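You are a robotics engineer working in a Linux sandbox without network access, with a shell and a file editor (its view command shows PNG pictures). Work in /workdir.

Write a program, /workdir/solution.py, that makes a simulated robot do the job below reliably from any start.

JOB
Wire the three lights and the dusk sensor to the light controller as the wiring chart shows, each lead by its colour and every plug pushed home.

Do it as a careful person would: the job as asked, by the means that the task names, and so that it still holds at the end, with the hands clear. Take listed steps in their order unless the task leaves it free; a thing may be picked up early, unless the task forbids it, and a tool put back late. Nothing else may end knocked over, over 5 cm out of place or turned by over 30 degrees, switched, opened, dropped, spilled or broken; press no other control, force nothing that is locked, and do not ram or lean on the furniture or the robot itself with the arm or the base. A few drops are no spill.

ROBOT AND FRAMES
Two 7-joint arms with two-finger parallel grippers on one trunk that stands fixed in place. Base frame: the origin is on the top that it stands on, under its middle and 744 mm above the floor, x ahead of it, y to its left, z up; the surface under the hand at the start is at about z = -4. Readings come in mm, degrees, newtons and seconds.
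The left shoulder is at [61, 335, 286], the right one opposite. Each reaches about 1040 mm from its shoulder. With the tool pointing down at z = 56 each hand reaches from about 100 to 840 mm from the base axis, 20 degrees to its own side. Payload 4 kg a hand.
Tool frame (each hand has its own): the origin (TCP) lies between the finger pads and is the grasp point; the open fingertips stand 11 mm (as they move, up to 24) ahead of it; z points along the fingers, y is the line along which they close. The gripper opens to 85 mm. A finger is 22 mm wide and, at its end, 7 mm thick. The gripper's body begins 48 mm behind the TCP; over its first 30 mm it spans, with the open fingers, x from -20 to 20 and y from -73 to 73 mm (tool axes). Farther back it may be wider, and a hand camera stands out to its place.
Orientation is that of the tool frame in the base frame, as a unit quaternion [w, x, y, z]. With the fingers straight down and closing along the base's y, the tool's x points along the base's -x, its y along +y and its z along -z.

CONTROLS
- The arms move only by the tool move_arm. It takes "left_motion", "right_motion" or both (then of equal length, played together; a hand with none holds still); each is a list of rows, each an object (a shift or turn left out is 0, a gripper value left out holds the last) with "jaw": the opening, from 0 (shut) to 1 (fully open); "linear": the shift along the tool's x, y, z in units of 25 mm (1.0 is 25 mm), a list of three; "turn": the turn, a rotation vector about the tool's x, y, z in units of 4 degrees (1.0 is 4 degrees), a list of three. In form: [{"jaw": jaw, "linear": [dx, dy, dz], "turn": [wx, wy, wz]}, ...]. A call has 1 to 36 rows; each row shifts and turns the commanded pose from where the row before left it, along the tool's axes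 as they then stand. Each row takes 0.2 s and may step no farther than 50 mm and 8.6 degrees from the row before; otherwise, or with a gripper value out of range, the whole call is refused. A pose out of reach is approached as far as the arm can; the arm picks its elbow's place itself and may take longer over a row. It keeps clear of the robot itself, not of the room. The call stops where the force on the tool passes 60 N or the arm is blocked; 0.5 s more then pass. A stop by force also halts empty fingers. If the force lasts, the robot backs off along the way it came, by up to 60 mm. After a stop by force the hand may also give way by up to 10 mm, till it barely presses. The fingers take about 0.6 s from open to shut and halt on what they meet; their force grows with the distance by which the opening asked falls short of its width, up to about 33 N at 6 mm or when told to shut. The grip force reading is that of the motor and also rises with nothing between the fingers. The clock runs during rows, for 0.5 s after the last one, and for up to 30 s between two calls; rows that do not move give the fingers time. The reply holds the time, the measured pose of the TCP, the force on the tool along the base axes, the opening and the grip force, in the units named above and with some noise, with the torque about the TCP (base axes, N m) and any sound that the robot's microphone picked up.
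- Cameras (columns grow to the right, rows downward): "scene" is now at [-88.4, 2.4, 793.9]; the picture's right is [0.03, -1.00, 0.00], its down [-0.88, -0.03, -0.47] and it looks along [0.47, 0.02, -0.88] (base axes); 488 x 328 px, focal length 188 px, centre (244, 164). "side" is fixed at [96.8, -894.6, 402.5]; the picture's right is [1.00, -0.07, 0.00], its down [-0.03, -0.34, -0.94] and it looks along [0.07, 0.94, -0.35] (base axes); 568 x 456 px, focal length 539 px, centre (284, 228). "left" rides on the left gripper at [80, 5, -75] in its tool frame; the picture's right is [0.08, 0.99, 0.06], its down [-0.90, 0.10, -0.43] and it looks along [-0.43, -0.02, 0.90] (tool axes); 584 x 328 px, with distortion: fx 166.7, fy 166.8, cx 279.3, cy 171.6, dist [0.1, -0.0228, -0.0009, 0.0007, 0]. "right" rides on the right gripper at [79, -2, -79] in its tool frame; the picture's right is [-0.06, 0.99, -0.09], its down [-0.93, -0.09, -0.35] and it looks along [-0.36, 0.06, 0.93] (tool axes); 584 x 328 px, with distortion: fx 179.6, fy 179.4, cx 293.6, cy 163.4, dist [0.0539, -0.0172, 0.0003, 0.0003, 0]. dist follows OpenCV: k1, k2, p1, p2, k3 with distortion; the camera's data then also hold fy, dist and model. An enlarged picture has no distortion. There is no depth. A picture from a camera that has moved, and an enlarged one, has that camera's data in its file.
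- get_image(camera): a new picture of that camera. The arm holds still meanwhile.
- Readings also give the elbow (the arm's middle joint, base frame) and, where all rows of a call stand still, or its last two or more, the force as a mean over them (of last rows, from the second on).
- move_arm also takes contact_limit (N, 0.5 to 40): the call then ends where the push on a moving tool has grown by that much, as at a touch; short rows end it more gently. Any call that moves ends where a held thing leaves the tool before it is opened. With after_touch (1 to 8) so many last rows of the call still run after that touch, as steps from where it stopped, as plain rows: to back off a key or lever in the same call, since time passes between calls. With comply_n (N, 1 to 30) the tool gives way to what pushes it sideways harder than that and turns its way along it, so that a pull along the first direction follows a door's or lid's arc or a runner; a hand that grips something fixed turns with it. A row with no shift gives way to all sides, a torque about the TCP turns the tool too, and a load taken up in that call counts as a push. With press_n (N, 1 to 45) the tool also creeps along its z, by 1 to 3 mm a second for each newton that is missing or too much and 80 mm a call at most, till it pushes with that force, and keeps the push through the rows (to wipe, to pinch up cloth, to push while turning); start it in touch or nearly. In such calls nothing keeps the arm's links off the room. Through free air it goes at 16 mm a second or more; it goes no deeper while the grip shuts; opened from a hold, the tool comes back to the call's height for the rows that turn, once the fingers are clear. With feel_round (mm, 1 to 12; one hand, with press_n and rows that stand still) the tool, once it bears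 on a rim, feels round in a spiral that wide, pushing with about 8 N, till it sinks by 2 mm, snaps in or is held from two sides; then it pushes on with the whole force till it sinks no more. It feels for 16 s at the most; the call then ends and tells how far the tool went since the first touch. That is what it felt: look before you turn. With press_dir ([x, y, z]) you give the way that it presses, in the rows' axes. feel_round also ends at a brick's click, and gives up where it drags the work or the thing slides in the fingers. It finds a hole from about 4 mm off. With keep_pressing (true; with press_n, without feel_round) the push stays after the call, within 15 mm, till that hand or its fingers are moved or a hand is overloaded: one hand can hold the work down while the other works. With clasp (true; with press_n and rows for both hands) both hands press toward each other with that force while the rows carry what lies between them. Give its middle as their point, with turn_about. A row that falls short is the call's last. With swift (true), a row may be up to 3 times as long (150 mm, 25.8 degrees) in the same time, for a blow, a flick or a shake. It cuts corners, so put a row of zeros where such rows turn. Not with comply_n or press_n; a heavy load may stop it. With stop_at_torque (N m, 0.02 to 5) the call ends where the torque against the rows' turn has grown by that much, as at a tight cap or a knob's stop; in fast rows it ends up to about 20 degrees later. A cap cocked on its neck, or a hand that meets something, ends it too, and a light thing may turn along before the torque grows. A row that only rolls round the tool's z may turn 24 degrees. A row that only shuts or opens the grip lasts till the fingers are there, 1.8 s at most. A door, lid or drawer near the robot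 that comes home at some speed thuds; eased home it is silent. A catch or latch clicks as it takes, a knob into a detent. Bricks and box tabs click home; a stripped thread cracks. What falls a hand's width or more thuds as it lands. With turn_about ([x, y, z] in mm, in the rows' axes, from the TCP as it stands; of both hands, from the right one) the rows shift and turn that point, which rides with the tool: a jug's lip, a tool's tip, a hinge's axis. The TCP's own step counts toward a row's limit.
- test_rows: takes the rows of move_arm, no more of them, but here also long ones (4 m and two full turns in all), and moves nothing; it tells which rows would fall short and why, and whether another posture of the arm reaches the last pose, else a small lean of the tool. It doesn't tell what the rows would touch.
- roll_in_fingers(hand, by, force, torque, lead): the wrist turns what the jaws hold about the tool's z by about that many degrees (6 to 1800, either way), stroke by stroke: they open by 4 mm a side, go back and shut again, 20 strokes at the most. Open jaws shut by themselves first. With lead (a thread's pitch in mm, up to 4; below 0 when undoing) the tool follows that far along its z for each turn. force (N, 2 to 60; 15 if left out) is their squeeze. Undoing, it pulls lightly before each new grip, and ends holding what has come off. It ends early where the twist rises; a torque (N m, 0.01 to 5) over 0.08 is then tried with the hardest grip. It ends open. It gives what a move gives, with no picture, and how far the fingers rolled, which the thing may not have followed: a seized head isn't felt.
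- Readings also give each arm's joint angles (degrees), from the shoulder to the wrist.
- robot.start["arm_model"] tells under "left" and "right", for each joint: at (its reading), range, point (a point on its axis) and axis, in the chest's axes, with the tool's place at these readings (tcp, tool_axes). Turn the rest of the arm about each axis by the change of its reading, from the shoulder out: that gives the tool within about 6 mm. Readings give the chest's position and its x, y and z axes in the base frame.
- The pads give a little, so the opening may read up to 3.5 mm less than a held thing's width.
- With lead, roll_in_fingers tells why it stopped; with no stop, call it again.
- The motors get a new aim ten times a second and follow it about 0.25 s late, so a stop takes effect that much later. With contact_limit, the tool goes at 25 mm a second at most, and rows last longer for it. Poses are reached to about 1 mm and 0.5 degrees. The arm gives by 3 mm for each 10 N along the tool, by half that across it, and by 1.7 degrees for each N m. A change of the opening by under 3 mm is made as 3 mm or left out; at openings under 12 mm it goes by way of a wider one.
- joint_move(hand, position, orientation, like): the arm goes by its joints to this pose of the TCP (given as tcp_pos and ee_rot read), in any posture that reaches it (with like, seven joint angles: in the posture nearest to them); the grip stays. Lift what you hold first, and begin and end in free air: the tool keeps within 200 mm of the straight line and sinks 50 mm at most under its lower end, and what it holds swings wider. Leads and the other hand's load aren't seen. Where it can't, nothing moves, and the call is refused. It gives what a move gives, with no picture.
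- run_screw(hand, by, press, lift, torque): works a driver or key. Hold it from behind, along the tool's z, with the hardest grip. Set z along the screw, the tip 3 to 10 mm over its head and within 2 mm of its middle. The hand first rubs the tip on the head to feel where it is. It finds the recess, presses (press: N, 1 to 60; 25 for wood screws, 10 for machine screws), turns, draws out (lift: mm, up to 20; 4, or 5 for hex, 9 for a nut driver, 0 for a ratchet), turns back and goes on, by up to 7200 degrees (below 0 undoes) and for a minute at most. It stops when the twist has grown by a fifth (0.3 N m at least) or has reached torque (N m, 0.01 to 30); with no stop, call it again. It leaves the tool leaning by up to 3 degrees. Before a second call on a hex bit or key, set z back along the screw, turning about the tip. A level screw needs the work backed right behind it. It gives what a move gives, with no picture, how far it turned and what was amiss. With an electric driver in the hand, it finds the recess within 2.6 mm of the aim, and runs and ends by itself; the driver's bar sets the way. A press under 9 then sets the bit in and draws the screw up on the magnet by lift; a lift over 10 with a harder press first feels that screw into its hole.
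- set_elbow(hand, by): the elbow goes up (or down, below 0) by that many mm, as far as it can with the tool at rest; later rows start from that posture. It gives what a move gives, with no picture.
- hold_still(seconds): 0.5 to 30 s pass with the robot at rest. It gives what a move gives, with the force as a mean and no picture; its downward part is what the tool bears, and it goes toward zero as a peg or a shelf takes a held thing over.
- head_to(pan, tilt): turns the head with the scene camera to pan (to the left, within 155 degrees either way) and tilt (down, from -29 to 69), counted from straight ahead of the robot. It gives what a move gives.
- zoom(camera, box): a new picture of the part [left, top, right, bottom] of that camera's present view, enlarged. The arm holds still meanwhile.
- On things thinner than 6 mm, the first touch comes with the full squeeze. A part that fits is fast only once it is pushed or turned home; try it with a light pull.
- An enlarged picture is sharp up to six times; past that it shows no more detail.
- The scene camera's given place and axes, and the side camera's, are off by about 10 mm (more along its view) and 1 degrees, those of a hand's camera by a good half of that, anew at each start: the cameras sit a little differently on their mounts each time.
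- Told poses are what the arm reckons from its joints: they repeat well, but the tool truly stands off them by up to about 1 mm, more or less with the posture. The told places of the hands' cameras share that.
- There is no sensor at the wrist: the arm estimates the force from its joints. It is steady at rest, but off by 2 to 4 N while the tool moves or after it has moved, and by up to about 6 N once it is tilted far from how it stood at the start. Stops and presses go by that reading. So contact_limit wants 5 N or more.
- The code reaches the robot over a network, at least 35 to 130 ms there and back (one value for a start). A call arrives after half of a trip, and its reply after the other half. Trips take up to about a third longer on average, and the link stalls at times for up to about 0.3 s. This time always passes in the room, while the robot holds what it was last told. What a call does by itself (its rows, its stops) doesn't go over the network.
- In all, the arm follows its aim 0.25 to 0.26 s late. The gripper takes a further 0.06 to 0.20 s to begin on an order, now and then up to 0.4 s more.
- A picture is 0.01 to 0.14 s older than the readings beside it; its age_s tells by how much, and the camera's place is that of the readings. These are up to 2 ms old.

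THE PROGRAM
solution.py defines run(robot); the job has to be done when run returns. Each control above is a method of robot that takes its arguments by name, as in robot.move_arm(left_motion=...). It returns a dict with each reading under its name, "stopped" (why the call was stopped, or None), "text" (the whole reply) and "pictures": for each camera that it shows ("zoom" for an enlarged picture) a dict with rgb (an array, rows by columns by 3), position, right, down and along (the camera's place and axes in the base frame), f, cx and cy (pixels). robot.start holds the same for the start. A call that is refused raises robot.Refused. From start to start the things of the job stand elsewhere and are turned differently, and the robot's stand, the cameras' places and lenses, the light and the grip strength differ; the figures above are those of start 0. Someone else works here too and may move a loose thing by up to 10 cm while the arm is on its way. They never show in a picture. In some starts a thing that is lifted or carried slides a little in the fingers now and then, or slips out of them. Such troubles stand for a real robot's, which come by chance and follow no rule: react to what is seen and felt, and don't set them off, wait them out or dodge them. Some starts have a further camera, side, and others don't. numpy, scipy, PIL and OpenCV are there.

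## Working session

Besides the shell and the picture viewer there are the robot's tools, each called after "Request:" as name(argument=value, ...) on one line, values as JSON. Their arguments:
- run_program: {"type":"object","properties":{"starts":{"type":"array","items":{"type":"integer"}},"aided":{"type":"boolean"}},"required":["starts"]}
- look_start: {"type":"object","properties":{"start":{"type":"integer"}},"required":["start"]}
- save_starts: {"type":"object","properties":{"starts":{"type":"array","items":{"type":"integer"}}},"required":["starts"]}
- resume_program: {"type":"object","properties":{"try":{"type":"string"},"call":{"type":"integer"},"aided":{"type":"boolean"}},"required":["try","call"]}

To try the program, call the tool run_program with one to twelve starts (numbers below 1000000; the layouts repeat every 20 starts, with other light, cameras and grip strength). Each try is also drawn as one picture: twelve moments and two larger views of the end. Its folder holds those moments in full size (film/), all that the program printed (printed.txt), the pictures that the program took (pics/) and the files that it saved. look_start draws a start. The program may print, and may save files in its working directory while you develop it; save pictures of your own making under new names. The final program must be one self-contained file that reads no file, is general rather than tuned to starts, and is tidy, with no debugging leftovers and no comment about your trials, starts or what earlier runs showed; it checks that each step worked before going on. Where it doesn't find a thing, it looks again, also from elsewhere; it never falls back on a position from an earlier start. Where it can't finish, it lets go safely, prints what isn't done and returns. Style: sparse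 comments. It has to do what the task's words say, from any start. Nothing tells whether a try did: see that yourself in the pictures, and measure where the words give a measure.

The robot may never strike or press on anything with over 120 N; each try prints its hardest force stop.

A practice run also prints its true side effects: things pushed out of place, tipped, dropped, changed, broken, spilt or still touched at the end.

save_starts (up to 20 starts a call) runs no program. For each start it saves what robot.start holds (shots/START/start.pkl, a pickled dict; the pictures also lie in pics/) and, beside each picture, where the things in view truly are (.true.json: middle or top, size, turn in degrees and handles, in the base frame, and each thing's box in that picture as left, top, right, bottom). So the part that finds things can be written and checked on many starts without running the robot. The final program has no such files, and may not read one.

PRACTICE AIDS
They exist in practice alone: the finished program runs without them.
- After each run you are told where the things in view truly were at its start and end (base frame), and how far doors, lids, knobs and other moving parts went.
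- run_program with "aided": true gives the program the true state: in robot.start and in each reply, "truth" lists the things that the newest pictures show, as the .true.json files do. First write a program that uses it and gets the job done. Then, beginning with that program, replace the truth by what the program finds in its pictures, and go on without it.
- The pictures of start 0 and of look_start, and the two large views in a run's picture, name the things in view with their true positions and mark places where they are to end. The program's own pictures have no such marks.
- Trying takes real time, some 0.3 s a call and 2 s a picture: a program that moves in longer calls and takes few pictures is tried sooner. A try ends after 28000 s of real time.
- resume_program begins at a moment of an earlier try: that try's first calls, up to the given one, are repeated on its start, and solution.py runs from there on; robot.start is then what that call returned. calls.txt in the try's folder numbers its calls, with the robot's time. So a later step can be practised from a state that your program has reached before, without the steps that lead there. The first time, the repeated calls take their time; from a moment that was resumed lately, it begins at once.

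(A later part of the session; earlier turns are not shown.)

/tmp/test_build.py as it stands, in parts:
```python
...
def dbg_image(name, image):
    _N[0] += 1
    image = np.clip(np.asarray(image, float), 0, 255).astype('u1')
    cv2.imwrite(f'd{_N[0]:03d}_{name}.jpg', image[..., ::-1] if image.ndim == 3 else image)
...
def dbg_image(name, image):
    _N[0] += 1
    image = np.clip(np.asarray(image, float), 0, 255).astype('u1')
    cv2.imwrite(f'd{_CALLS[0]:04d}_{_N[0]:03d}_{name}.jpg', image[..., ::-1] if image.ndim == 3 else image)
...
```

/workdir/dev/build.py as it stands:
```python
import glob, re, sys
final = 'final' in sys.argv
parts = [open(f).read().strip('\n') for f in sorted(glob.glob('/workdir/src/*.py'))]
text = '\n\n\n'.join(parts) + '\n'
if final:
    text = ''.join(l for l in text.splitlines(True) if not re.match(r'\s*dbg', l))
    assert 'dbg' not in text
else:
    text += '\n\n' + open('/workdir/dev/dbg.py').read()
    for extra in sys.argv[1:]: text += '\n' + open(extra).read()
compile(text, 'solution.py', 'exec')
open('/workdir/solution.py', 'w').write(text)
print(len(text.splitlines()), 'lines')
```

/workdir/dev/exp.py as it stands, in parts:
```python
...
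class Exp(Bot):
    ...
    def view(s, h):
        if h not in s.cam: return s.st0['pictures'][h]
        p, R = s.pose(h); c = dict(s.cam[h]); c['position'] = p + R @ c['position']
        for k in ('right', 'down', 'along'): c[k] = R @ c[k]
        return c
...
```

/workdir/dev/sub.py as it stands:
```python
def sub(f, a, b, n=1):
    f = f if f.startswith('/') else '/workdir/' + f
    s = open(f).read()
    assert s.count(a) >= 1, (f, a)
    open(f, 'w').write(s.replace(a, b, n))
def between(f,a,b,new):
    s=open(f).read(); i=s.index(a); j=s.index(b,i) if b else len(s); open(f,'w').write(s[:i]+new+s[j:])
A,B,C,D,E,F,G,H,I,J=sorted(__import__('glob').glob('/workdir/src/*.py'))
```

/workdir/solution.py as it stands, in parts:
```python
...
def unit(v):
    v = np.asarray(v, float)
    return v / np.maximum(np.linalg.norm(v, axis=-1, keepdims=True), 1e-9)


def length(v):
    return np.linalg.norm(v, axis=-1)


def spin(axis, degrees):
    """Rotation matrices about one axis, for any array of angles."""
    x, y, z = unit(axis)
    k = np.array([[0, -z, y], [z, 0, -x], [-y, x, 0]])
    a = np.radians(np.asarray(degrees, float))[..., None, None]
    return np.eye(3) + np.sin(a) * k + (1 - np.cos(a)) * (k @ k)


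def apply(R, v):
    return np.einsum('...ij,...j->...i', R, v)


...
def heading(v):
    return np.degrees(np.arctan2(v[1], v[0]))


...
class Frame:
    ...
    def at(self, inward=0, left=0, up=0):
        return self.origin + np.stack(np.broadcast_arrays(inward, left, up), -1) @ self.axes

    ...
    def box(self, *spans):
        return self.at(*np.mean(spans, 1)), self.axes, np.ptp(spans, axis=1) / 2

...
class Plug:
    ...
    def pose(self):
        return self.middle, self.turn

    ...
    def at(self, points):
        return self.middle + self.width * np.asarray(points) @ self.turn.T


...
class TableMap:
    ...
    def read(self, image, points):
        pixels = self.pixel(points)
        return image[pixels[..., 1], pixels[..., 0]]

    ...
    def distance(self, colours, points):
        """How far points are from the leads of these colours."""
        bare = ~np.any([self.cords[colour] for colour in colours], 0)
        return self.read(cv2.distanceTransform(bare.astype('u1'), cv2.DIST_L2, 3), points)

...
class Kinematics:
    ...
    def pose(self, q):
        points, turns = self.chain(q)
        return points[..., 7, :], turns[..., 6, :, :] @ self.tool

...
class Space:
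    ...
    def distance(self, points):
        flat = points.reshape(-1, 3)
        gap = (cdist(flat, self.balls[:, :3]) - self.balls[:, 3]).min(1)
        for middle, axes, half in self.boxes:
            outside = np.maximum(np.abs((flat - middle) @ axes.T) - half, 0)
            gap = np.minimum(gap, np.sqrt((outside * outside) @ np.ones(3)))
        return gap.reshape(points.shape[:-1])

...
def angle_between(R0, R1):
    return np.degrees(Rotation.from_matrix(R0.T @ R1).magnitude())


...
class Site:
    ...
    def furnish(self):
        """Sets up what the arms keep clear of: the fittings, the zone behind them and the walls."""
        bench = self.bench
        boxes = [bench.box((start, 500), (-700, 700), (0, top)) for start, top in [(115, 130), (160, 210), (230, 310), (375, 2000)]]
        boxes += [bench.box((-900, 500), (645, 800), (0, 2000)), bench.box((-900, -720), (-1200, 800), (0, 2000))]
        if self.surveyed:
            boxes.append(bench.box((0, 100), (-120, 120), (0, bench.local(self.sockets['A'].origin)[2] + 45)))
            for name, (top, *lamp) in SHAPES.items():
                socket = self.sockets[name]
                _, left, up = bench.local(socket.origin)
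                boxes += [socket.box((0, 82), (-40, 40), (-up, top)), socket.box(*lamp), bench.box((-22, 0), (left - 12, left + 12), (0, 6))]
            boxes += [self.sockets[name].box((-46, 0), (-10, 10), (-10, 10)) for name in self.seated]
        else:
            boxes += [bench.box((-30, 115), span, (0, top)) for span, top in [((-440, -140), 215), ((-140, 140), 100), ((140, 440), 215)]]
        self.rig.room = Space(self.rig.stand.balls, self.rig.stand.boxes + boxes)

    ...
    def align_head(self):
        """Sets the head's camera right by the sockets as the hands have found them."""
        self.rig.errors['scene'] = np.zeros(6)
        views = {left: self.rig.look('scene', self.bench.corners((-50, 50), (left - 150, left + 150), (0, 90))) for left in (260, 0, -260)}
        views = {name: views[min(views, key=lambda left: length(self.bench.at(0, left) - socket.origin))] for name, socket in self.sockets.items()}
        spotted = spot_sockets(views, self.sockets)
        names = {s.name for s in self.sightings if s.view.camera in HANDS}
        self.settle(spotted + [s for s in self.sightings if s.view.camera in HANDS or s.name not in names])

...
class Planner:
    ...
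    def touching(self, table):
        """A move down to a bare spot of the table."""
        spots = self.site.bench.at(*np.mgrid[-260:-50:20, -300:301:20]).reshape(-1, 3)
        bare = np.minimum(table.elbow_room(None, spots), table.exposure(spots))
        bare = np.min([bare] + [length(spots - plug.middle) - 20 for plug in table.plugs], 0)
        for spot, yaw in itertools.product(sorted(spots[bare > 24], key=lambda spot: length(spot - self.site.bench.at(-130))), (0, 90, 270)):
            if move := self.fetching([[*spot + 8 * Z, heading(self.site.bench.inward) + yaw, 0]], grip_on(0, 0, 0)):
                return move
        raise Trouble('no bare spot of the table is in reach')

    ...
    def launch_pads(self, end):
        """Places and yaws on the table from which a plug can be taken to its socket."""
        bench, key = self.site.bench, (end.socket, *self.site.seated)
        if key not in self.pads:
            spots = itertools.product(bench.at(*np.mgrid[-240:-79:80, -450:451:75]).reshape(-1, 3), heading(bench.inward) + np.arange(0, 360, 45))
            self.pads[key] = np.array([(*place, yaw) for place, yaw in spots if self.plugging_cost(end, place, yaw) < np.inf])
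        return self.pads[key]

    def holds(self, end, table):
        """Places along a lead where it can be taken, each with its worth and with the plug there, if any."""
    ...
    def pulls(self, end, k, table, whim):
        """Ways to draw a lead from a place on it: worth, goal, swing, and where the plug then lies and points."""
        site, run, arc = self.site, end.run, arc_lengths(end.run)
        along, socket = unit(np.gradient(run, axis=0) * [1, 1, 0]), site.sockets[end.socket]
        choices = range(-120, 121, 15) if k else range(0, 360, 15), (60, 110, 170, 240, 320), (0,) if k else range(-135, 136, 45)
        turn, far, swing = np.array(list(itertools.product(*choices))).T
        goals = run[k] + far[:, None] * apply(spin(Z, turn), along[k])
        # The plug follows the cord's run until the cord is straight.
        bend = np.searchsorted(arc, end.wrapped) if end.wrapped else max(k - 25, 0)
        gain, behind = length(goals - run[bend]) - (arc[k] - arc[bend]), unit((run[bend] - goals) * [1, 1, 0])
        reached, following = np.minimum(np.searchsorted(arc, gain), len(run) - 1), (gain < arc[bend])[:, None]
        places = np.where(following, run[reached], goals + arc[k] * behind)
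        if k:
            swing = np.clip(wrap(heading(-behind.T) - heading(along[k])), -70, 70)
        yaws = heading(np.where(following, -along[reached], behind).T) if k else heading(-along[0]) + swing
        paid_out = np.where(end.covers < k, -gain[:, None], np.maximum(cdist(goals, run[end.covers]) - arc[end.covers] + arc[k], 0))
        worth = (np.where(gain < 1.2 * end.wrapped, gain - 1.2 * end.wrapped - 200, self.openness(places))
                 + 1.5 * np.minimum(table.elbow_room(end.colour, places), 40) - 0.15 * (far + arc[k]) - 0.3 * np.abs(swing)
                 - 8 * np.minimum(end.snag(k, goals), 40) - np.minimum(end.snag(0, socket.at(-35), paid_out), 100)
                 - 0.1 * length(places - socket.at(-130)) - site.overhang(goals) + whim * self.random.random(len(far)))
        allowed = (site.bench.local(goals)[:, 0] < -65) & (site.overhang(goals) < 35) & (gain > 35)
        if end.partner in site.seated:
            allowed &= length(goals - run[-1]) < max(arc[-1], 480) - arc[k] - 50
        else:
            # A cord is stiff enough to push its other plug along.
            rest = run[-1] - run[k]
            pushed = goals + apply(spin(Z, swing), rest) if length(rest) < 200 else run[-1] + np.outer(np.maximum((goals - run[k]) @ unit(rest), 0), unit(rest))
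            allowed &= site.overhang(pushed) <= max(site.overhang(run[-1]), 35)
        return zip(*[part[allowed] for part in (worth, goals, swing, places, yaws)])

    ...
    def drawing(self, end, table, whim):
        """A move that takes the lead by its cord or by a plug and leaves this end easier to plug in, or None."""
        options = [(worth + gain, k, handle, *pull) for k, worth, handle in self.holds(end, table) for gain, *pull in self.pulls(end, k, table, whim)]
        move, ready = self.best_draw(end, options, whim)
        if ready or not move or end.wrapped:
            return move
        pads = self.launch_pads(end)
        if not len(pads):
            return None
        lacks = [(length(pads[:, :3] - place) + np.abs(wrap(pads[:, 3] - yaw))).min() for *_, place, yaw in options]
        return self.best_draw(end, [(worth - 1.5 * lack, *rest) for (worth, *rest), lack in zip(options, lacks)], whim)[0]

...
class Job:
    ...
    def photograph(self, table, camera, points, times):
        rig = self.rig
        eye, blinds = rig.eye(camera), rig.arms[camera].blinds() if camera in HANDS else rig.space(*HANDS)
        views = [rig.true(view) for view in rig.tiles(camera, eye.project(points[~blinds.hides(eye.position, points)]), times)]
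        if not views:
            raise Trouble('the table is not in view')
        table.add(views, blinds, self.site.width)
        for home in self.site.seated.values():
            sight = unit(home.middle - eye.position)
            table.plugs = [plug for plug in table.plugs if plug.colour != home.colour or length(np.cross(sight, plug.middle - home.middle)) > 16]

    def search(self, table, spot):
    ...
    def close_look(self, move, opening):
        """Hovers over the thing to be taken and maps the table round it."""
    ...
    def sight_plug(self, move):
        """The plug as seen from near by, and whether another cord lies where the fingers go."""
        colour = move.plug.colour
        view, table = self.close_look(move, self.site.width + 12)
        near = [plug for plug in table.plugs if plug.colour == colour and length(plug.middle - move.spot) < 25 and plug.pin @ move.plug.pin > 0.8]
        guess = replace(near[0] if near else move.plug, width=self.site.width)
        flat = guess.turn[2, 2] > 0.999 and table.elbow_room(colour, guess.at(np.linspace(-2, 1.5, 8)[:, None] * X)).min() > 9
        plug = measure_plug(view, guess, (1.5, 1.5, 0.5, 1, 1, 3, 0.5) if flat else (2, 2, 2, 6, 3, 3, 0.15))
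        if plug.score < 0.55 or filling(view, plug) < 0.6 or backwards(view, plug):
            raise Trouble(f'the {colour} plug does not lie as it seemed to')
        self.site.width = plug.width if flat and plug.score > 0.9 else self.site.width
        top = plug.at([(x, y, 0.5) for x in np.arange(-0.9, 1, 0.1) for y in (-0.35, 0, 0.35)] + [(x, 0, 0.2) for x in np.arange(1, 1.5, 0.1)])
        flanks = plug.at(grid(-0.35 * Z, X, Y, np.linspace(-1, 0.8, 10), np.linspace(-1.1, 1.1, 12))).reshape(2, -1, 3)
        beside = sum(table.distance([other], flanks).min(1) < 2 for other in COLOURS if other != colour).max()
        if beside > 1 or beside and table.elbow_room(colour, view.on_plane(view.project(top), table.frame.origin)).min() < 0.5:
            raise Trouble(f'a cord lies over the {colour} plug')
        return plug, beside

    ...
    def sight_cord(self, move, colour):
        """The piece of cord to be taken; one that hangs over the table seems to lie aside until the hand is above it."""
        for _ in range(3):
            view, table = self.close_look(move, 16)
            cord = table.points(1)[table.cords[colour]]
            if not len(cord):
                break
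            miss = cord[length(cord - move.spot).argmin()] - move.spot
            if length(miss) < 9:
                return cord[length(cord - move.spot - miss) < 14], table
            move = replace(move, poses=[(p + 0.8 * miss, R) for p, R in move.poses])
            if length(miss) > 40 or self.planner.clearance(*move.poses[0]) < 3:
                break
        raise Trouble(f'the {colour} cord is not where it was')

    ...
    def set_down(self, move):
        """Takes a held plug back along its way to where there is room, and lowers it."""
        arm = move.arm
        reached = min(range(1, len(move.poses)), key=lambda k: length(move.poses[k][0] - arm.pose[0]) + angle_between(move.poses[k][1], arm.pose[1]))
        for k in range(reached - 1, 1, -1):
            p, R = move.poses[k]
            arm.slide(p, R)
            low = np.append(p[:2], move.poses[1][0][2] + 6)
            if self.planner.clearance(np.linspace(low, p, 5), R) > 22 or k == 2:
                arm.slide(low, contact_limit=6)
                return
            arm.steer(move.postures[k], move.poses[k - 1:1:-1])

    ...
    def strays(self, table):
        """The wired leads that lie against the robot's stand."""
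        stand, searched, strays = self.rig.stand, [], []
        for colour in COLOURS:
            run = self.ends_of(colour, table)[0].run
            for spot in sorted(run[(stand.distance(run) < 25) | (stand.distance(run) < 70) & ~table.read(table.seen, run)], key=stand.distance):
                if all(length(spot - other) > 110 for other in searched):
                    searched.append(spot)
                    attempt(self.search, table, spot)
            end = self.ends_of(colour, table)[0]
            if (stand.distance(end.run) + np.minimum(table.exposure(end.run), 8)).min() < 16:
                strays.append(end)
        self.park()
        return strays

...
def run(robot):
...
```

```bash
cd /workdir && python3 - <<'EOF'
exec(open('dev/sub.py').read())
sub(J, """            view, table = self.close_look(move, 16)
            dbg_image('cord', view.rgb)
""", """            table = self.close_look(move, 16)[1]
""")
sub(H, "boxes += [socket.box((0, 82), (-40, 40), (-up, top)), socket.box(*lamp), bench.box((-22, 0), (left - 12, left + 12), (0, 6))]",
"""boxes += [socket.box((0, 82), (-40, 40), (-up, top)), socket.box(*lamp),
                          bench.box((-22, 0), (left - 12, left + 12), (0, 6))]""")
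sub(H, "views = {name: views[min(views, key=lambda left: length(self.bench.at(0, left) - socket.origin))] for name, socket in self.sockets.items()}",
"""views = {name: views[min(views, key=lambda left: length(self.bench.at(0, left) - socket.origin))]
                 for name, socket in self.sockets.items()}""")
sub(I, "        for spot, yaw in itertools.product(sorted(spots[bare > 24], key=lambda spot: length(spot - self.site.bench.at(-130))), (0, 90, 270)):",
"""        spots = sorted(spots[bare > 24], key=lambda spot: length(spot - self.site.bench.at(-130)))
        for spot, yaw in itertools.product(spots, (0, 90, 270)):""")
sub(I, "            spots = itertools.product(bench.at(*np.mgrid[-240:-79:80, -450:451:75]).reshape(-1, 3), heading(bench.inward) + np.arange(0, 360, 45))",
"""            spots = itertools.product(bench.at(*np.mgrid[-240:-79:80, -450:451:75]).reshape(-1, 3),
                                      heading(bench.inward) + np.arange(0, 360, 45))""")
sub(I, "            pushed = goals + apply(spin(Z, swing), rest) if length(rest) < 200 else run[-1] + np.outer(np.maximum((goals - run[k]) @ unit(rest), 0), unit(rest))",
"""            if length(rest) < 200:
                pushed = goals + apply(spin(Z, swing), rest)
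            else:
                pushed = run[-1] + np.outer(np.maximum((goals - run[k]) @ unit(rest), 0), unit(rest))""")
sub(I, "        options = [(worth + gain, k, handle, *pull) for k, worth, handle in self.holds(end, table) for gain, *pull in self.pulls(end, k, table, whim)]",
"""        options = [(worth + gain, k, handle, *pull) for k, worth, handle in self.holds(end, table)
                   for gain, *pull in self.pulls(end, k, table, whim)]""")
sub(J, "            table.plugs = [plug for plug in table.plugs if plug.colour != home.colour or length(np.cross(sight, plug.middle - home.middle)) > 16]",
"""            table.plugs = [plug for plug in table.plugs
                           if plug.colour != home.colour or length(np.cross(sight, plug.middle - home.middle)) > 16]""")
sub(J, "        near = [plug for plug in table.plugs if plug.colour == colour and length(plug.middle - move.spot) < 25 and plug.pin @ move.plug.pin > 0.8]",
"""        near = [plug for plug in table.plugs
                if plug.colour == colour and length(plug.middle - move.spot) < 25 and plug.pin @ move.plug.pin > 0.8]""")
sub(J, "        top = plug.at([(x, y, 0.5) for x in np.arange(-0.9, 1, 0.1) for y in (-0.35, 0, 0.35)] + [(x, 0, 0.2) for x in np.arange(1, 1.5, 0.1)])",
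"""        top = plug.at([(x, y, 0.5) for x in np.arange(-0.9, 1, 0.1) for y in (-0.35, 0, 0.35)]
                      + [(x, 0, 0.2) for x in np.arange(1, 1.5, 0.1)])""")
sub(J, "        reached = min(range(1, len(move.poses)), key=lambda k: length(move.poses[k][0] - arm.pose[0]) + angle_between(move.poses[k][1], arm.pose[1]))",
"""        reached = 1 + np.argmin([length(p - arm.pose[0]) + angle_between(R, arm.pose[1]) for p, R in move.poses[1:]])""")
sub(J, "            for spot in sorted(run[(stand.distance(run) < 25) | (stand.distance(run) < 70) & ~table.read(table.seen, run)], key=stand.distance):",
"""            room = stand.distance(run)
            for spot in sorted(run[(room < 25) | (room < 70) & ~table.read(table.seen, run)], key=stand.distance):""")
EOF
python3 dev/build.py final; sed -n 1700,2200p solution.py
```

```text
2193 lines
        return -np.maximum(lacks, 0).sum(0)

    def grips_at(self, key, plug):
        """A few grips by which an arm can lift a plug, or the cord, from a place."""
        shapes = itertools.product((0, 16, -16, 31, -31, 43, -43), (0, 180), (0, -8, 8, -16, 16, -24, 24) if plug else (0, -6, 6))
        grips = []
        for shape in sorted(shapes, key=lambda shape: abs(shape[0]) + 2 * abs(shape[2])):
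            grip = grip_on(self.site.width if plug else 6, *shape)
            rise = [key, key + [0, 0, 45, 0, 0]]
            if len(grips) < 4 and abs(shape[0]) + 2 * abs(shape[2]) < 50 and self.clearance(*sweep(rise, grip, 46)) >= 3:
                grips += [grip] * any(self.suits(arm, rise, grip) for arm in self.rig.arms.values())
        return grips


# ---------------------------------------------------------------- the job

class Job:
    """Looks at the table, makes the most promising move and looks again, until all is wired."""

    def __init__(self, site):
        self.site, self.rig, self.planner = site, site.rig, Planner(site)
        self.efforts, self.drawn, self.idle, self.tidied = Counter(), None, 0, False

    def park(self):
        for arm in self.rig.arms.values():
            attempt(arm.park)

    def peer(self, point):
        """Brings a hand's camera to see a point that is hidden from the head, and gives its name."""
        post = min(self.rig.posts, key=lambda post: length(post - point))
        away = unit((point - post) * [1, 1, 0])
        point = point + away * max(75 - length((point - post)[:2]), 0)
        for arm in sorted(self.rig.arms.values(), key=lambda arm: length(arm.foot - point)):
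            if attempt(arm.view_from, point[None], point + 260 * Z + 110 * away, Z):
                return arm.hand
        raise Trouble('no hand can look there')

    def photograph(self, table, camera, points, times):
        rig = self.rig
        eye, blinds = rig.eye(camera), rig.arms[camera].blinds() if camera in HANDS else rig.space(*HANDS)
        views = [rig.true(view) for view in rig.tiles(camera, eye.project(points[~blinds.hides(eye.position, points)]), times)]
        if not views:
            raise Trouble('the table is not in view')
        table.add(views, blinds, self.site.width)
        for home in self.site.seated.values():
            sight = unit(home.middle - eye.position)
            table.plugs = [plug for plug in table.plugs
                           if plug.colour != home.colour or length(np.cross(sight, plug.middle - home.middle)) > 16]

    def search(self, table, spot):
        points = table.points(20)
        self.photograph(table, self.peer(spot + 15 * Z), points[length(points - spot) < 190], 2.2)

    def overview(self):
        self.park()
        table = TableMap(self.site.bench, 40, 430, 630)
        self.photograph(table, 'scene', table.points(20), 4)
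        return table

    def covers(self, colour, run, table):
        """Where a run passes under the cords and plugs that are plugged in."""
        wired = [plug for plug in self.site.seated.values() if plug.colour != colour]
        covers = [table.underpasses(colour, run, {plug.colour for plug in wired})]
        for plug in wired:
            inward, left, _ = Frame(plug.middle, plug.pin).local(run).T
            covers.append(np.flatnonzero((inward[1:] > -60) & (left[1:] * left[:-1] < 0)))
        return np.concatenate(covers)

    def ends_of(self, colour, table):
        site = self.site
        names = sorted(site.chart[colour], key=lambda name: (name not in site.seated, site.bench.local(site.sockets[name].origin)[1]))
        plugs = [site.seated[name] for name in names if name in site.seated]
        if len(plugs) == 2:
            run = table.loop(self.rig.posts, *plugs)
        else:
            plugs = (plugs + [plug for plug in table.plugs if plug.colour == colour])[:2]
            run = table.trace(colour, self.rig.posts, *[plug.tail for plug in plugs])
        bodies = [plug.at(np.linspace(0, -1.5, 8)[:, None] * X) for plug in plugs]
        run = np.vstack([*bodies[:1], run, *[body[::-1] for body in bodies[1:]]])
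        if len(run) < 9:
            raise Trouble(f'the {colour} cord cannot be followed')
        if names[0] not in site.seated and (run[0] - run[-1]) @ site.bench.left > 0:
            names.reverse()
        return [End(colour, *names[::way], plug, run[::way], self.covers(colour, run[::way], table), site.wrap_length(run[::way]))
                for way, plug in zip((1, -1), plugs + [None, None])]

    def loose_ends(self, table):
        """The ends still to be plugged in; the hands look for hidden ones, and for hidden cord if no move was found."""
        searched, empty = [], set(self.site.sockets) - set(self.site.seated)
        while True:
            ends, spots = [], []
            for colour in COLOURS:
                try:
                    if empty & set(self.site.chart[colour]):
                        ends += [end for end in self.ends_of(colour, table) if end.socket in empty]
                except Trouble as trouble:
                    print(trouble)
                    spots += [self.site.bench.at(-150, left) for left in (400, -400, 0)]
            spots = [end.run[0] + 30 * unit(end.run[0] - end.run[6]) for end in ends if not end.plug] + spots
            spots += [spot for end in ends if self.idle for spot in end.run[~table.read(table.seen, end.run)]]
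            spots = [spot for spot in spots if all(length(spot - other) > 70 for other in searched)]
            if not spots or len(searched) == 4:
                self.park()
                table.plugs = [end.plug for end in ends if end.plug]
                return ends
            searched.append(spots[0])
            attempt(self.search, table, spots[0])

    def touch_down(self, arm, depth):
        """Lowers the fingers till they touch, and gives the TCP's place there."""
        if not arm.slide(arm.aim[0] - depth * Z, step=1, contact_limit=6):
            raise Trouble('the table was not felt')
        return arm.pose[0]

    def feel_table(self):
        table = self.overview()
        self.site.width = np.median([plug.width - 0.3 for plug in table.plugs] + [self.site.width])
        move = self.planner.touching(table)
        arm, bench = move.arm, self.site.bench
        arm.travel(move.postures[0], move.poses[0])
        try:
            arm.open_to(16)
            arm.ease(move.poses[1])
            height = self.touch_down(arm, 26)[2] - finger_reach(arm.gap)
        finally:
            arm.slide(*move.poses[0])
        self.rig.table = bench.origin[2] = height
        self.site.furnish()

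    def close_look(self, move, opening):
        """Hovers over the thing to be taken and maps the table round it."""
        arm = move.arm
        arm.travel(move.postures[0], move.poses[0])
        arm.open_to(opening)
        view = self.rig.true(self.rig.look(arm.hand, around(move.spot, 50)))
        table = TableMap(Frame(np.append(move.spot[:2], self.rig.table), X), 60, 60, 60)
        table.add([view], arm.blinds(), self.site.width)
        return view, table

    def lower_onto(self, arm, pose):
        if self.planner.clearance(*pose) < 0:
            raise Trouble('there is no room for the fingers')
        arm.slide(pose[0] + 45 * Z, pose[1])
        if arm.slide(pose[0] + 20 * Z, contact_limit=8) or length(arm.pose[0] - arm.aim[0]) > 3:
            raise Trouble(f'the {arm.hand} hand does not get down there')

    def sight_plug(self, move):
        """The plug as seen from near by, and whether another cord lies where the fingers go."""
        colour = move.plug.colour
        view, table = self.close_look(move, self.site.width + 12)
        near = [plug for plug in table.plugs
                if plug.colour == colour and length(plug.middle - move.spot) < 25 and plug.pin @ move.plug.pin > 0.8]
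        guess = replace(near[0] if near else move.plug, width=self.site.width)
        flat = guess.turn[2, 2] > 0.999 and table.elbow_room(colour, guess.at(np.linspace(-2, 1.5, 8)[:, None] * X)).min() > 9
        plug = measure_plug(view, guess, (1.5, 1.5, 0.5, 1, 1, 3, 0.5) if flat else (2, 2, 2, 6, 3, 3, 0.15))
        if plug.score < 0.55 or filling(view, plug) < 0.6 or backwards(view, plug):
            raise Trouble(f'the {colour} plug does not lie as it seemed to')
        self.site.width = plug.width if flat and plug.score > 0.9 else self.site.width
        top = plug.at([(x, y, 0.5) for x in np.arange(-0.9, 1, 0.1) for y in (-0.35, 0, 0.35)]
                      + [(x, 0, 0.2) for x in np.arange(1, 1.5, 0.1)])
        flanks = plug.at(grid(-0.35 * Z, X, Y, np.linspace(-1, 0.8, 10), np.linspace(-1.1, 1.1, 12))).reshape(2, -1, 3)
        beside = sum(table.distance([other], flanks).min(1) < 2 for other in COLOURS if other != colour).max()
        if beside > 1 or beside and table.elbow_room(colour, view.on_plane(view.project(top), table.frame.origin)).min() < 0.5:
            raise Trouble(f'a cord lies over the {colour} plug')
        return plug, beside

    def edgewise(self, arm):
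        """Whether the fingers hold a plug by two opposite edges."""
        return 1.36 < arm.gap / self.site.width < 1.47

    def take_plug(self, move):
        """Grips the plug, above any cord beside it, and gives the tool's pose in the plug's frame."""
        arm, lean = move.arm, abs(move.grip[1][2, 1])
        plug, crowded = self.sight_plug(move)
        pitch = max(np.degrees(np.arcsin(-plug.pin[2])) - 10, 0)
        p, R = compose((plug.middle, spin(Z, heading(plug.pin)) @ spin(Y, pitch)), move.grip)
        opening = self.site.width + 7.5 + 14 * lean
        arm.open_to(opening)
        self.lower_onto(arm, (p, R))
        for lift in (max(self.rig.table + 4.5 + plug.width / 2 - plug.middle[2], 1),) if crowded else (0, 3.5):
            arm.open_to(opening)
            if arm.slide(p + lift * Z, step=2, contact_limit=6):
                arm.slide(arm.pose[0] + 1.5 * Z)
                if crowded:
                    raise Trouble(f'something lies against the {plug.colour} plug')
            if length(arm.pose[0] - p - lift * Z) > 4:
                break
            arm.open_to(0)
            if -2 < arm.gap - self.site.width < 2.3 + 8 * lean or self.edgewise(arm):
                return compose(inverse(plug.pose), arm.pose)
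        raise Trouble(f'the {plug.colour} plug was not gripped well')

    def sight_cord(self, move, colour):
        """The piece of cord to be taken; one that hangs over the table seems to lie aside until the hand is above it."""
        for _ in range(3):
            table = self.close_look(move, 16)[1]
            cord = table.points(1)[table.cords[colour]]
            if not len(cord):
                break
            miss = cord[length(cord - move.spot).argmin()] - move.spot
            if length(miss) < 9:
                return cord[length(cord - move.spot - miss) < 14], table
            move = replace(move, poses=[(p + 0.8 * miss, R) for p, R in move.poses])
            if length(miss) > 40 or self.planner.clearance(*move.poses[0]) < 3:
                break
        raise Trouble(f'the {colour} cord is not where it was')

    def take_cord(self, move, colour):
        arm, (p, R) = move.arm, move.poses[1]
        cord, table = self.sight_cord(move, colour)
        if table.elbow_room(colour, cord).min() < 4.5:
            raise Trouble(f'another cord lies against the {colour} one')
        along = np.linalg.svd(cord - cord.mean(0))[2][0]
        swing = spin(Z, wrap(2 * (heading(along) - heading(R[:, 0]))) / 2)
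        self.lower_onto(arm, (cord.mean(0) + swing @ (p - move.spot), swing @ R))
        arm.slide(arm.aim[0] - 14 * Z, step=3, contact_limit=6)
        arm.slide(self.touch_down(arm, 16) + 0.8 * Z)
        arm.open_to(0)
        if not 0.2 < arm.gap < 6.5:
            raise Trouble(f'the {colour} cord was not gripped well')

    def sight_grip(self, arm, end, grip):
        """The tool's pose in the frame of the held plug, and the socket's hole, as the hand's camera sees them."""
        socket, roll = self.site.sockets[end.socket], spin(X, 45 * self.edgewise(arm))
        middle, turn = compose(arm.pose, inverse(squared(grip)))
        guess = Plug(end.colour, middle, turn @ roll, self.site.width)
        view = self.rig.true(self.rig.look(arm.hand, np.vstack([around(guess.middle, 32), around(socket.origin, 9)])))
        plug = measure_plug(view, guess, (0.6, 0.7, 0.6, 3, 1.2, 1, 0.15))
        grip = compose(inverse((plug.middle, plug.turn @ roll.T)), arm.pose)
        if plug.score > 0.7:
            return grip, hole_near(view, socket)
        shaded = plug.score > 0.52 and length(plug.tail - guess.tail) < 3
        if shaded or self.rig.room.hides(view.position, guess.at([(-1.6, 0, 0), (0, -0.7, 0), (0, 0.7, 0), (1.2, 0, 0)])).any():
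            return squared(grip), socket.origin
        raise Trouble(f'the {end.colour} plug sits badly in the fingers')

    def push_home(self, arm, seat, inward, feel):
        """Pushes, giving way sideways, till the plug has snapped in and bears on the front; tells whether it does."""
        rig, calm = self.rig, arm.force
        snaps, limit, steps = rig.heard.count('snap'), 46, [(-9, 99)] * 3
        if (seat[0] - arm.pose[0]) @ inward > 10:
            arm.slide(seat[0] - 10 * inward, step=4, contact_limit=8)
        if feel:
            arm.rows([{}] * 3, press_n=15, press_dir=(inward @ seat[1]).tolist(), feel_round=4)
        for _ in range(24):
            force = arm.force - calm
            push, short, snapped = -force @ inward, (seat[0] - arm.pose[0]) @ inward, rig.heard.count('snap') > snaps
            limit = min(limit, push + 5) if snapped else limit
            entered, stalled = short < 0.6 * self.site.width, push < steps[-3][0] + 1.5 and short > steps[-3][1] - 0.7
            if push > (limit if entered else 14 + 8 * feel) or stalled or short < -5:
                break
            steps.append((push, short))
            aside = force + push * inward
            give = unit(aside) * np.clip(0.6 * (length(aside) - 1.5), 0, 3)
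            if arm.slide(arm.aim[0] + 3.5 * inward + give, seat[1] @ arm.pose[1].T @ arm.aim[1], step=2.5):
                break
        if entered:
            self.site.pushes.append(push - 4 if snapped else min(push + 8, 38))
        arm.slide(*arm.pose, step=8)
        return rig.heard.count('snap') > snaps and short < 4.5

    def take_boot(self, arm, home, grip):
        """Shifts the grip to the boot of a plug that stands in its socket; gives the pose in which the fingers bear on its shoulders."""
        p, R = grip
        corner = p + finger_reach(home.width) * R[:, 2] + 11 * R[:, 0] * np.sign(R[0, 0])
        p, R = compose(home.pose, (p - [corner[0] + home.width, 0, max(corner[2] + 1.5, 0)], R))
        if self.planner.clearance(p - 4 * home.pin, R) < 0:
            return None
        arm.open_to(home.width + 7)
        arm.slide(p - 4 * home.pin, R, contact_limit=8)
        arm.open_to(0)
        return p, R

    def insert(self, end, move, grip):
        arm, inward = move.arm, self.site.sockets[end.socket].inward
        gate, turn = compose(move.poses[-1], inverse(move.grip))
        for feel in (False, True, True):
            arm.ease(compose((gate - 7 * turn[:, 2], turn), grip))
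            with suppress(Refusal):
                for posture in arm.bracing(arm.q, arm.aim, inward, self.site.push + 4)[1:]:
                    arm.hop(posture, arm.aim)
            grip, hole = self.sight_grip(arm, end, grip)
            home = Plug(end.colour, hole - self.site.width * inward, turn, self.site.width)
            seat = compose(home.pose, grip)
            if self.planner.clearance(*seat) < -1 or angle_between(grip[1], move.grip[1]) > 20:
                raise Trouble(f'the {end.colour} plug has slid too far in the fingers')
            arm.ease((seat[0] - 17 * inward, seat[1]))
            snapped = self.push_home(arm, seat, inward, feel)
            slipped = not snapped and (seat[0] - arm.pose[0]) @ inward < 1.5
            if slipped:
                seat = self.take_boot(arm, home, grip) or seat
                snapped = self.push_home(arm, seat, inward, False)
            if snapped:
                self.site.seated[end.socket] = home
                return
            for _ in range(8):
                if (seat[0] - arm.pose[0]) @ inward < 14 + 4 * slipped:
                    arm.slide(arm.aim[0] - 7 * inward, step=4)
            if slipped:
                break
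        raise Trouble(f'the {end.colour} plug does not go into {end.socket}')

    def set_down(self, move):
        """Takes a held plug back along its way to where there is room, and lowers it."""
        arm = move.arm
        reached = 1 + np.argmin([length(p - arm.pose[0]) + angle_between(R, arm.pose[1]) for p, R in move.poses[1:]])
        for k in range(reached - 1, 1, -1):
            p, R = move.poses[k]
            arm.slide(p, R)
            low = np.append(p[:2], move.poses[1][0][2] + 6)
            if self.planner.clearance(np.linspace(low, p, 5), R) > 22 or k == 2:
                arm.slide(low, contact_limit=6)
                return
            arm.steer(move.postures[k], move.poses[k - 1:1:-1])

    def let_go(self, arm):
        """Opens the fingers and draws them off by the way that has most room."""
        arm.open_to(self.site.width + 11)
        p, R = arm.pose
        rise = self.rig.table + 100 - p[2]
        if rise > 5:
            upright = unit(Z - R[:, 1] * R[2, 1])
            ways = [np.linspace(p, p + max(rise, 30) * spin(R[:, 1], lean) @ upright, 6)[1:] for lean in (0, -15, 15, -30, 30)]
            way = max(ways, key=lambda way: min(self.planner.clearance(way, R), 8) + min(self.planner.clearance(way[-1], R), 25) / 5)
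            arm.slide(way[-1], R, contact_limit=15)
        for twist in (25, -25, 50, -50):
            if not any(arm.get_clear() for _ in range(4) if arm.pose[0][2] < self.rig.table + 270):
                return
            self.shake_off(arm, twist)

    def shake_off(self, arm, twist):
        """Gives slack to a loop that has caught on the fingers, so that it drops off."""
        p, R = arm.pose
        toward = unit(unit(arm.force) - 0.2 * Z)
        for far in (160, 120, 80, 40):
            low = p + far * toward
            low[2] = max(low[2], self.rig.table + 45)
            if min(self.planner.clearance(np.linspace(p, low, 8), R), self.planner.clearance(low, R @ spin(Z, twist))) > 12:
                arm.slide(low, contact_limit=12)
                arm.open_to(48)
                arm.slide(arm.aim[0], R @ spin(Z, twist), contact_limit=9)
                arm.open_to(self.site.width)
                arm.slide(arm.aim[0], R, contact_limit=9)
                return

    def plug_in(self, end, move):
        self.planner.shunned.append(move.spot)
        grip = self.take_plug(move)
        if not self.efforts[end.socket]:
            self.planner.shunned.pop()
        try:
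            move.arm.follow(move.poses[2:], move.postures[2:-1])
            self.insert(end, move, grip)
        except Trouble:
            if move.arm.gap > 2:
                attempt(self.set_down, move)
            raise
        self.planner.shunned.clear()
        print(f'{end.colour} is in {end.socket}')

    def draw_out(self, end, move):
        self.planner.shunned.append(move.spot)
        if move.plug:
            self.take_plug(move)
        else:
            self.take_cord(move, end.colour)
        self.drawn = end.socket
        move.arm.follow(move.poses[2:-1], move.postures[2:-2])
        self.planner.shunned.pop()
        move.arm.slide(move.poses[-2][0] - 6 * Z, move.poses[-2][1], step=4, contact_limit=7)

    def precedence(self, end, ends, table):
        """A lead that is begun comes first, then one that needs room, lies on top and buries no plug; of its ends, the one that pulls."""
        site = self.site
        names, others = site.chart[end.colour], [other for other in ends if other.colour != end.colour]
        buried = 0
        for other in others:
            plug, far, home = np.array([site.sockets[name].local(np.array([*other.run[[0, -1]], site.sockets[other.socket].origin]))
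                                        for name in names]).transpose(1, 2, 0)
            buried += ((plug[0] > -130) & (np.abs(plug[1]) < 65) | (plug[1] * far[1] < 0) & (plug[1] * home[1] < 0)).any()
        covered = len(table.underpasses(end.colour, end.run, {other.colour for other in others}))
        lead = (6 * (end.partner in site.seated or self.drawn in names) + 3 * (end.wrapped > 0) - buried - min(covered, 2)
                - 0.7 * sum(self.efforts[name] for name in names))
        pull = length(site.sockets[end.socket].origin - end.run[-1]) - length(end.run[0] - end.run[-1])
        return lead, end.colour, (-pull if end.wrapped else pull) + 150 * (end.socket == self.drawn)

    def next_move(self, end, table):
        """What to do about an end: the step and its move, which is None if there is none."""
        planner, efforts = self.planner, self.efforts[end.socket]
        whim = 30 * min(efforts, 4)
        planner.avoid(plug for plug in table.plugs if plug is not end.plug)
        direct = end.plug and not end.wrapped and not planner.setbacks(end.plug.middle) and planner.plugging(end, whim)
        if direct and end.snag(0, self.site.sockets[end.socket].at(-35)) < 40 + 15 * efforts ** 2:
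            return self.plug_in, direct
        planner.avoid(plug for plug in table.plugs if plug.colour != end.colour)
        draw = planner.drawing(end, table, whim)
        return (self.draw_out, draw) if draw else (self.plug_in, direct)

    def moves(self, table):
        """Yields ends with their steps and moves, best first; the last resort is to take a wired lead off a loose plug."""
        ends = self.loose_ends(table)
        for end in sorted(ends, key=lambda end: self.precedence(end, ends, table), reverse=True):
            yield end, *self.next_move(end, table)
        self.planner.shunned.clear()
        for end, colour in itertools.product(ends, COLOURS):
            if set(self.site.chart[colour]) <= set(self.site.seated) and table.distance([colour], end.run[:8]).min() < 14:
                cover = self.ends_of(colour, table)[0]
                yield cover, self.draw_out, self.planner.clearing(cover, table, end.run[:8], 60)

    def advance(self):
        """Makes one move."""
        for end, step, move in self.moves(self.overview()):
            if move:
                attempt(step, end, move)
                self.efforts[end.socket] += end.socket not in self.site.seated
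                self.let_go(move.arm)
                self.site.furnish()
                return
        raise Trouble('no move was found')

    def looks_home(self, home, camera):
        view = self.rig.true(self.rig.look(camera, around(home.middle, 45)))
        plug = measure_plug(view, home, (1.5, 0.7, 0.2, 2, 0.5, 0.5, 0.2))
        return plug.score > 0.4 and filling(view, plug) > 0.5 and (home.middle - plug.middle) @ home.pin < 3.5

    def check_seat(self, name):
        """Looks whether a plug is still home in its socket, from near by if the head leaves a doubt."""
        rig, home = self.rig, self.site.seated[name]
        hidden = rig.space(*HANDS).hides(rig.eye('scene').position, np.array([home.middle, home.tail]) + 13 * Z).any()
        if (hidden or not self.looks_home(home, 'scene')) and not self.looks_home(home, self.peer(home.middle + 13 * Z)):
            del self.site.seated[name]
            self.site.furnish()
            raise Trouble(f'the plug in {name} is not home')

    def strays(self, table):
        """The wired leads that lie against the robot's stand."""
        stand, searched, strays = self.rig.stand, [], []
        for colour in COLOURS:
            run = self.ends_of(colour, table)[0].run
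            room = stand.distance(run)
            for spot in sorted(run[(room < 25) | (room < 70) & ~table.read(table.seen, run)], key=stand.distance):
                if all(length(spot - other) > 110 for other in searched):
                    searched.append(spot)
                    attempt(self.search, table, spot)
            end = self.ends_of(colour, table)[0]
            if (stand.distance(end.run) + np.minimum(table.exposure(end.run), 8)).min() < 16:
                strays.append(end)
        self.park()
        return strays

    def tidy(self):
        """Lays the wired leads clear of the robot."""
        for tries in range(8):
            table = self.overview()
            strays = self.strays(table)
            if not strays:
                return
            points, table.plugs = table.points(8), []
            rims = points[np.abs(self.rig.stand.distance(points) - 5) < 4]
            self.planner.avoid([])
            end = strays[tries % len(strays)]
            if move := self.planner.clearing(end, table, rims, 15 * tries):
                attempt(self.draw_out, end, move)
                self.let_go(move.arm)
        raise Trouble('a lead may still lie against the robot')

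    def wire(self):
        seated = self.site.seated
        if not any(attempt(self.feel_table) for _ in range(3)):
            raise Trouble("the table's height is not known")
        for _ in range(70):
            self.rig.heard = ''
            self.idle = 0 if attempt(self.advance) else self.idle + 1
            if len(seated) == 8:
                self.tidied = attempt(self.tidy)
            if len(seated) == 8 or 'pop' in self.rig.heard:
                for name in list(seated):
                    self.park()
                    attempt(self.check_seat, name)
            if len(seated) == 8 or self.idle == 3:
                return


def run(robot):
    site = Site(Rig(robot))
    job = Job(site)
    if attempt(site.survey) or attempt(site.survey):
        attempt(job.wire)
    job.park()
    missing = [name for name in LETTERS + DEVICES if name not in site.seated]
    if missing:
        print('not done: no plug in', ', '.join(missing))
    else:
        print('done: all eight plugs are home' if job.tidied else 'not done: the leads are not all laid clear of the robot')
```

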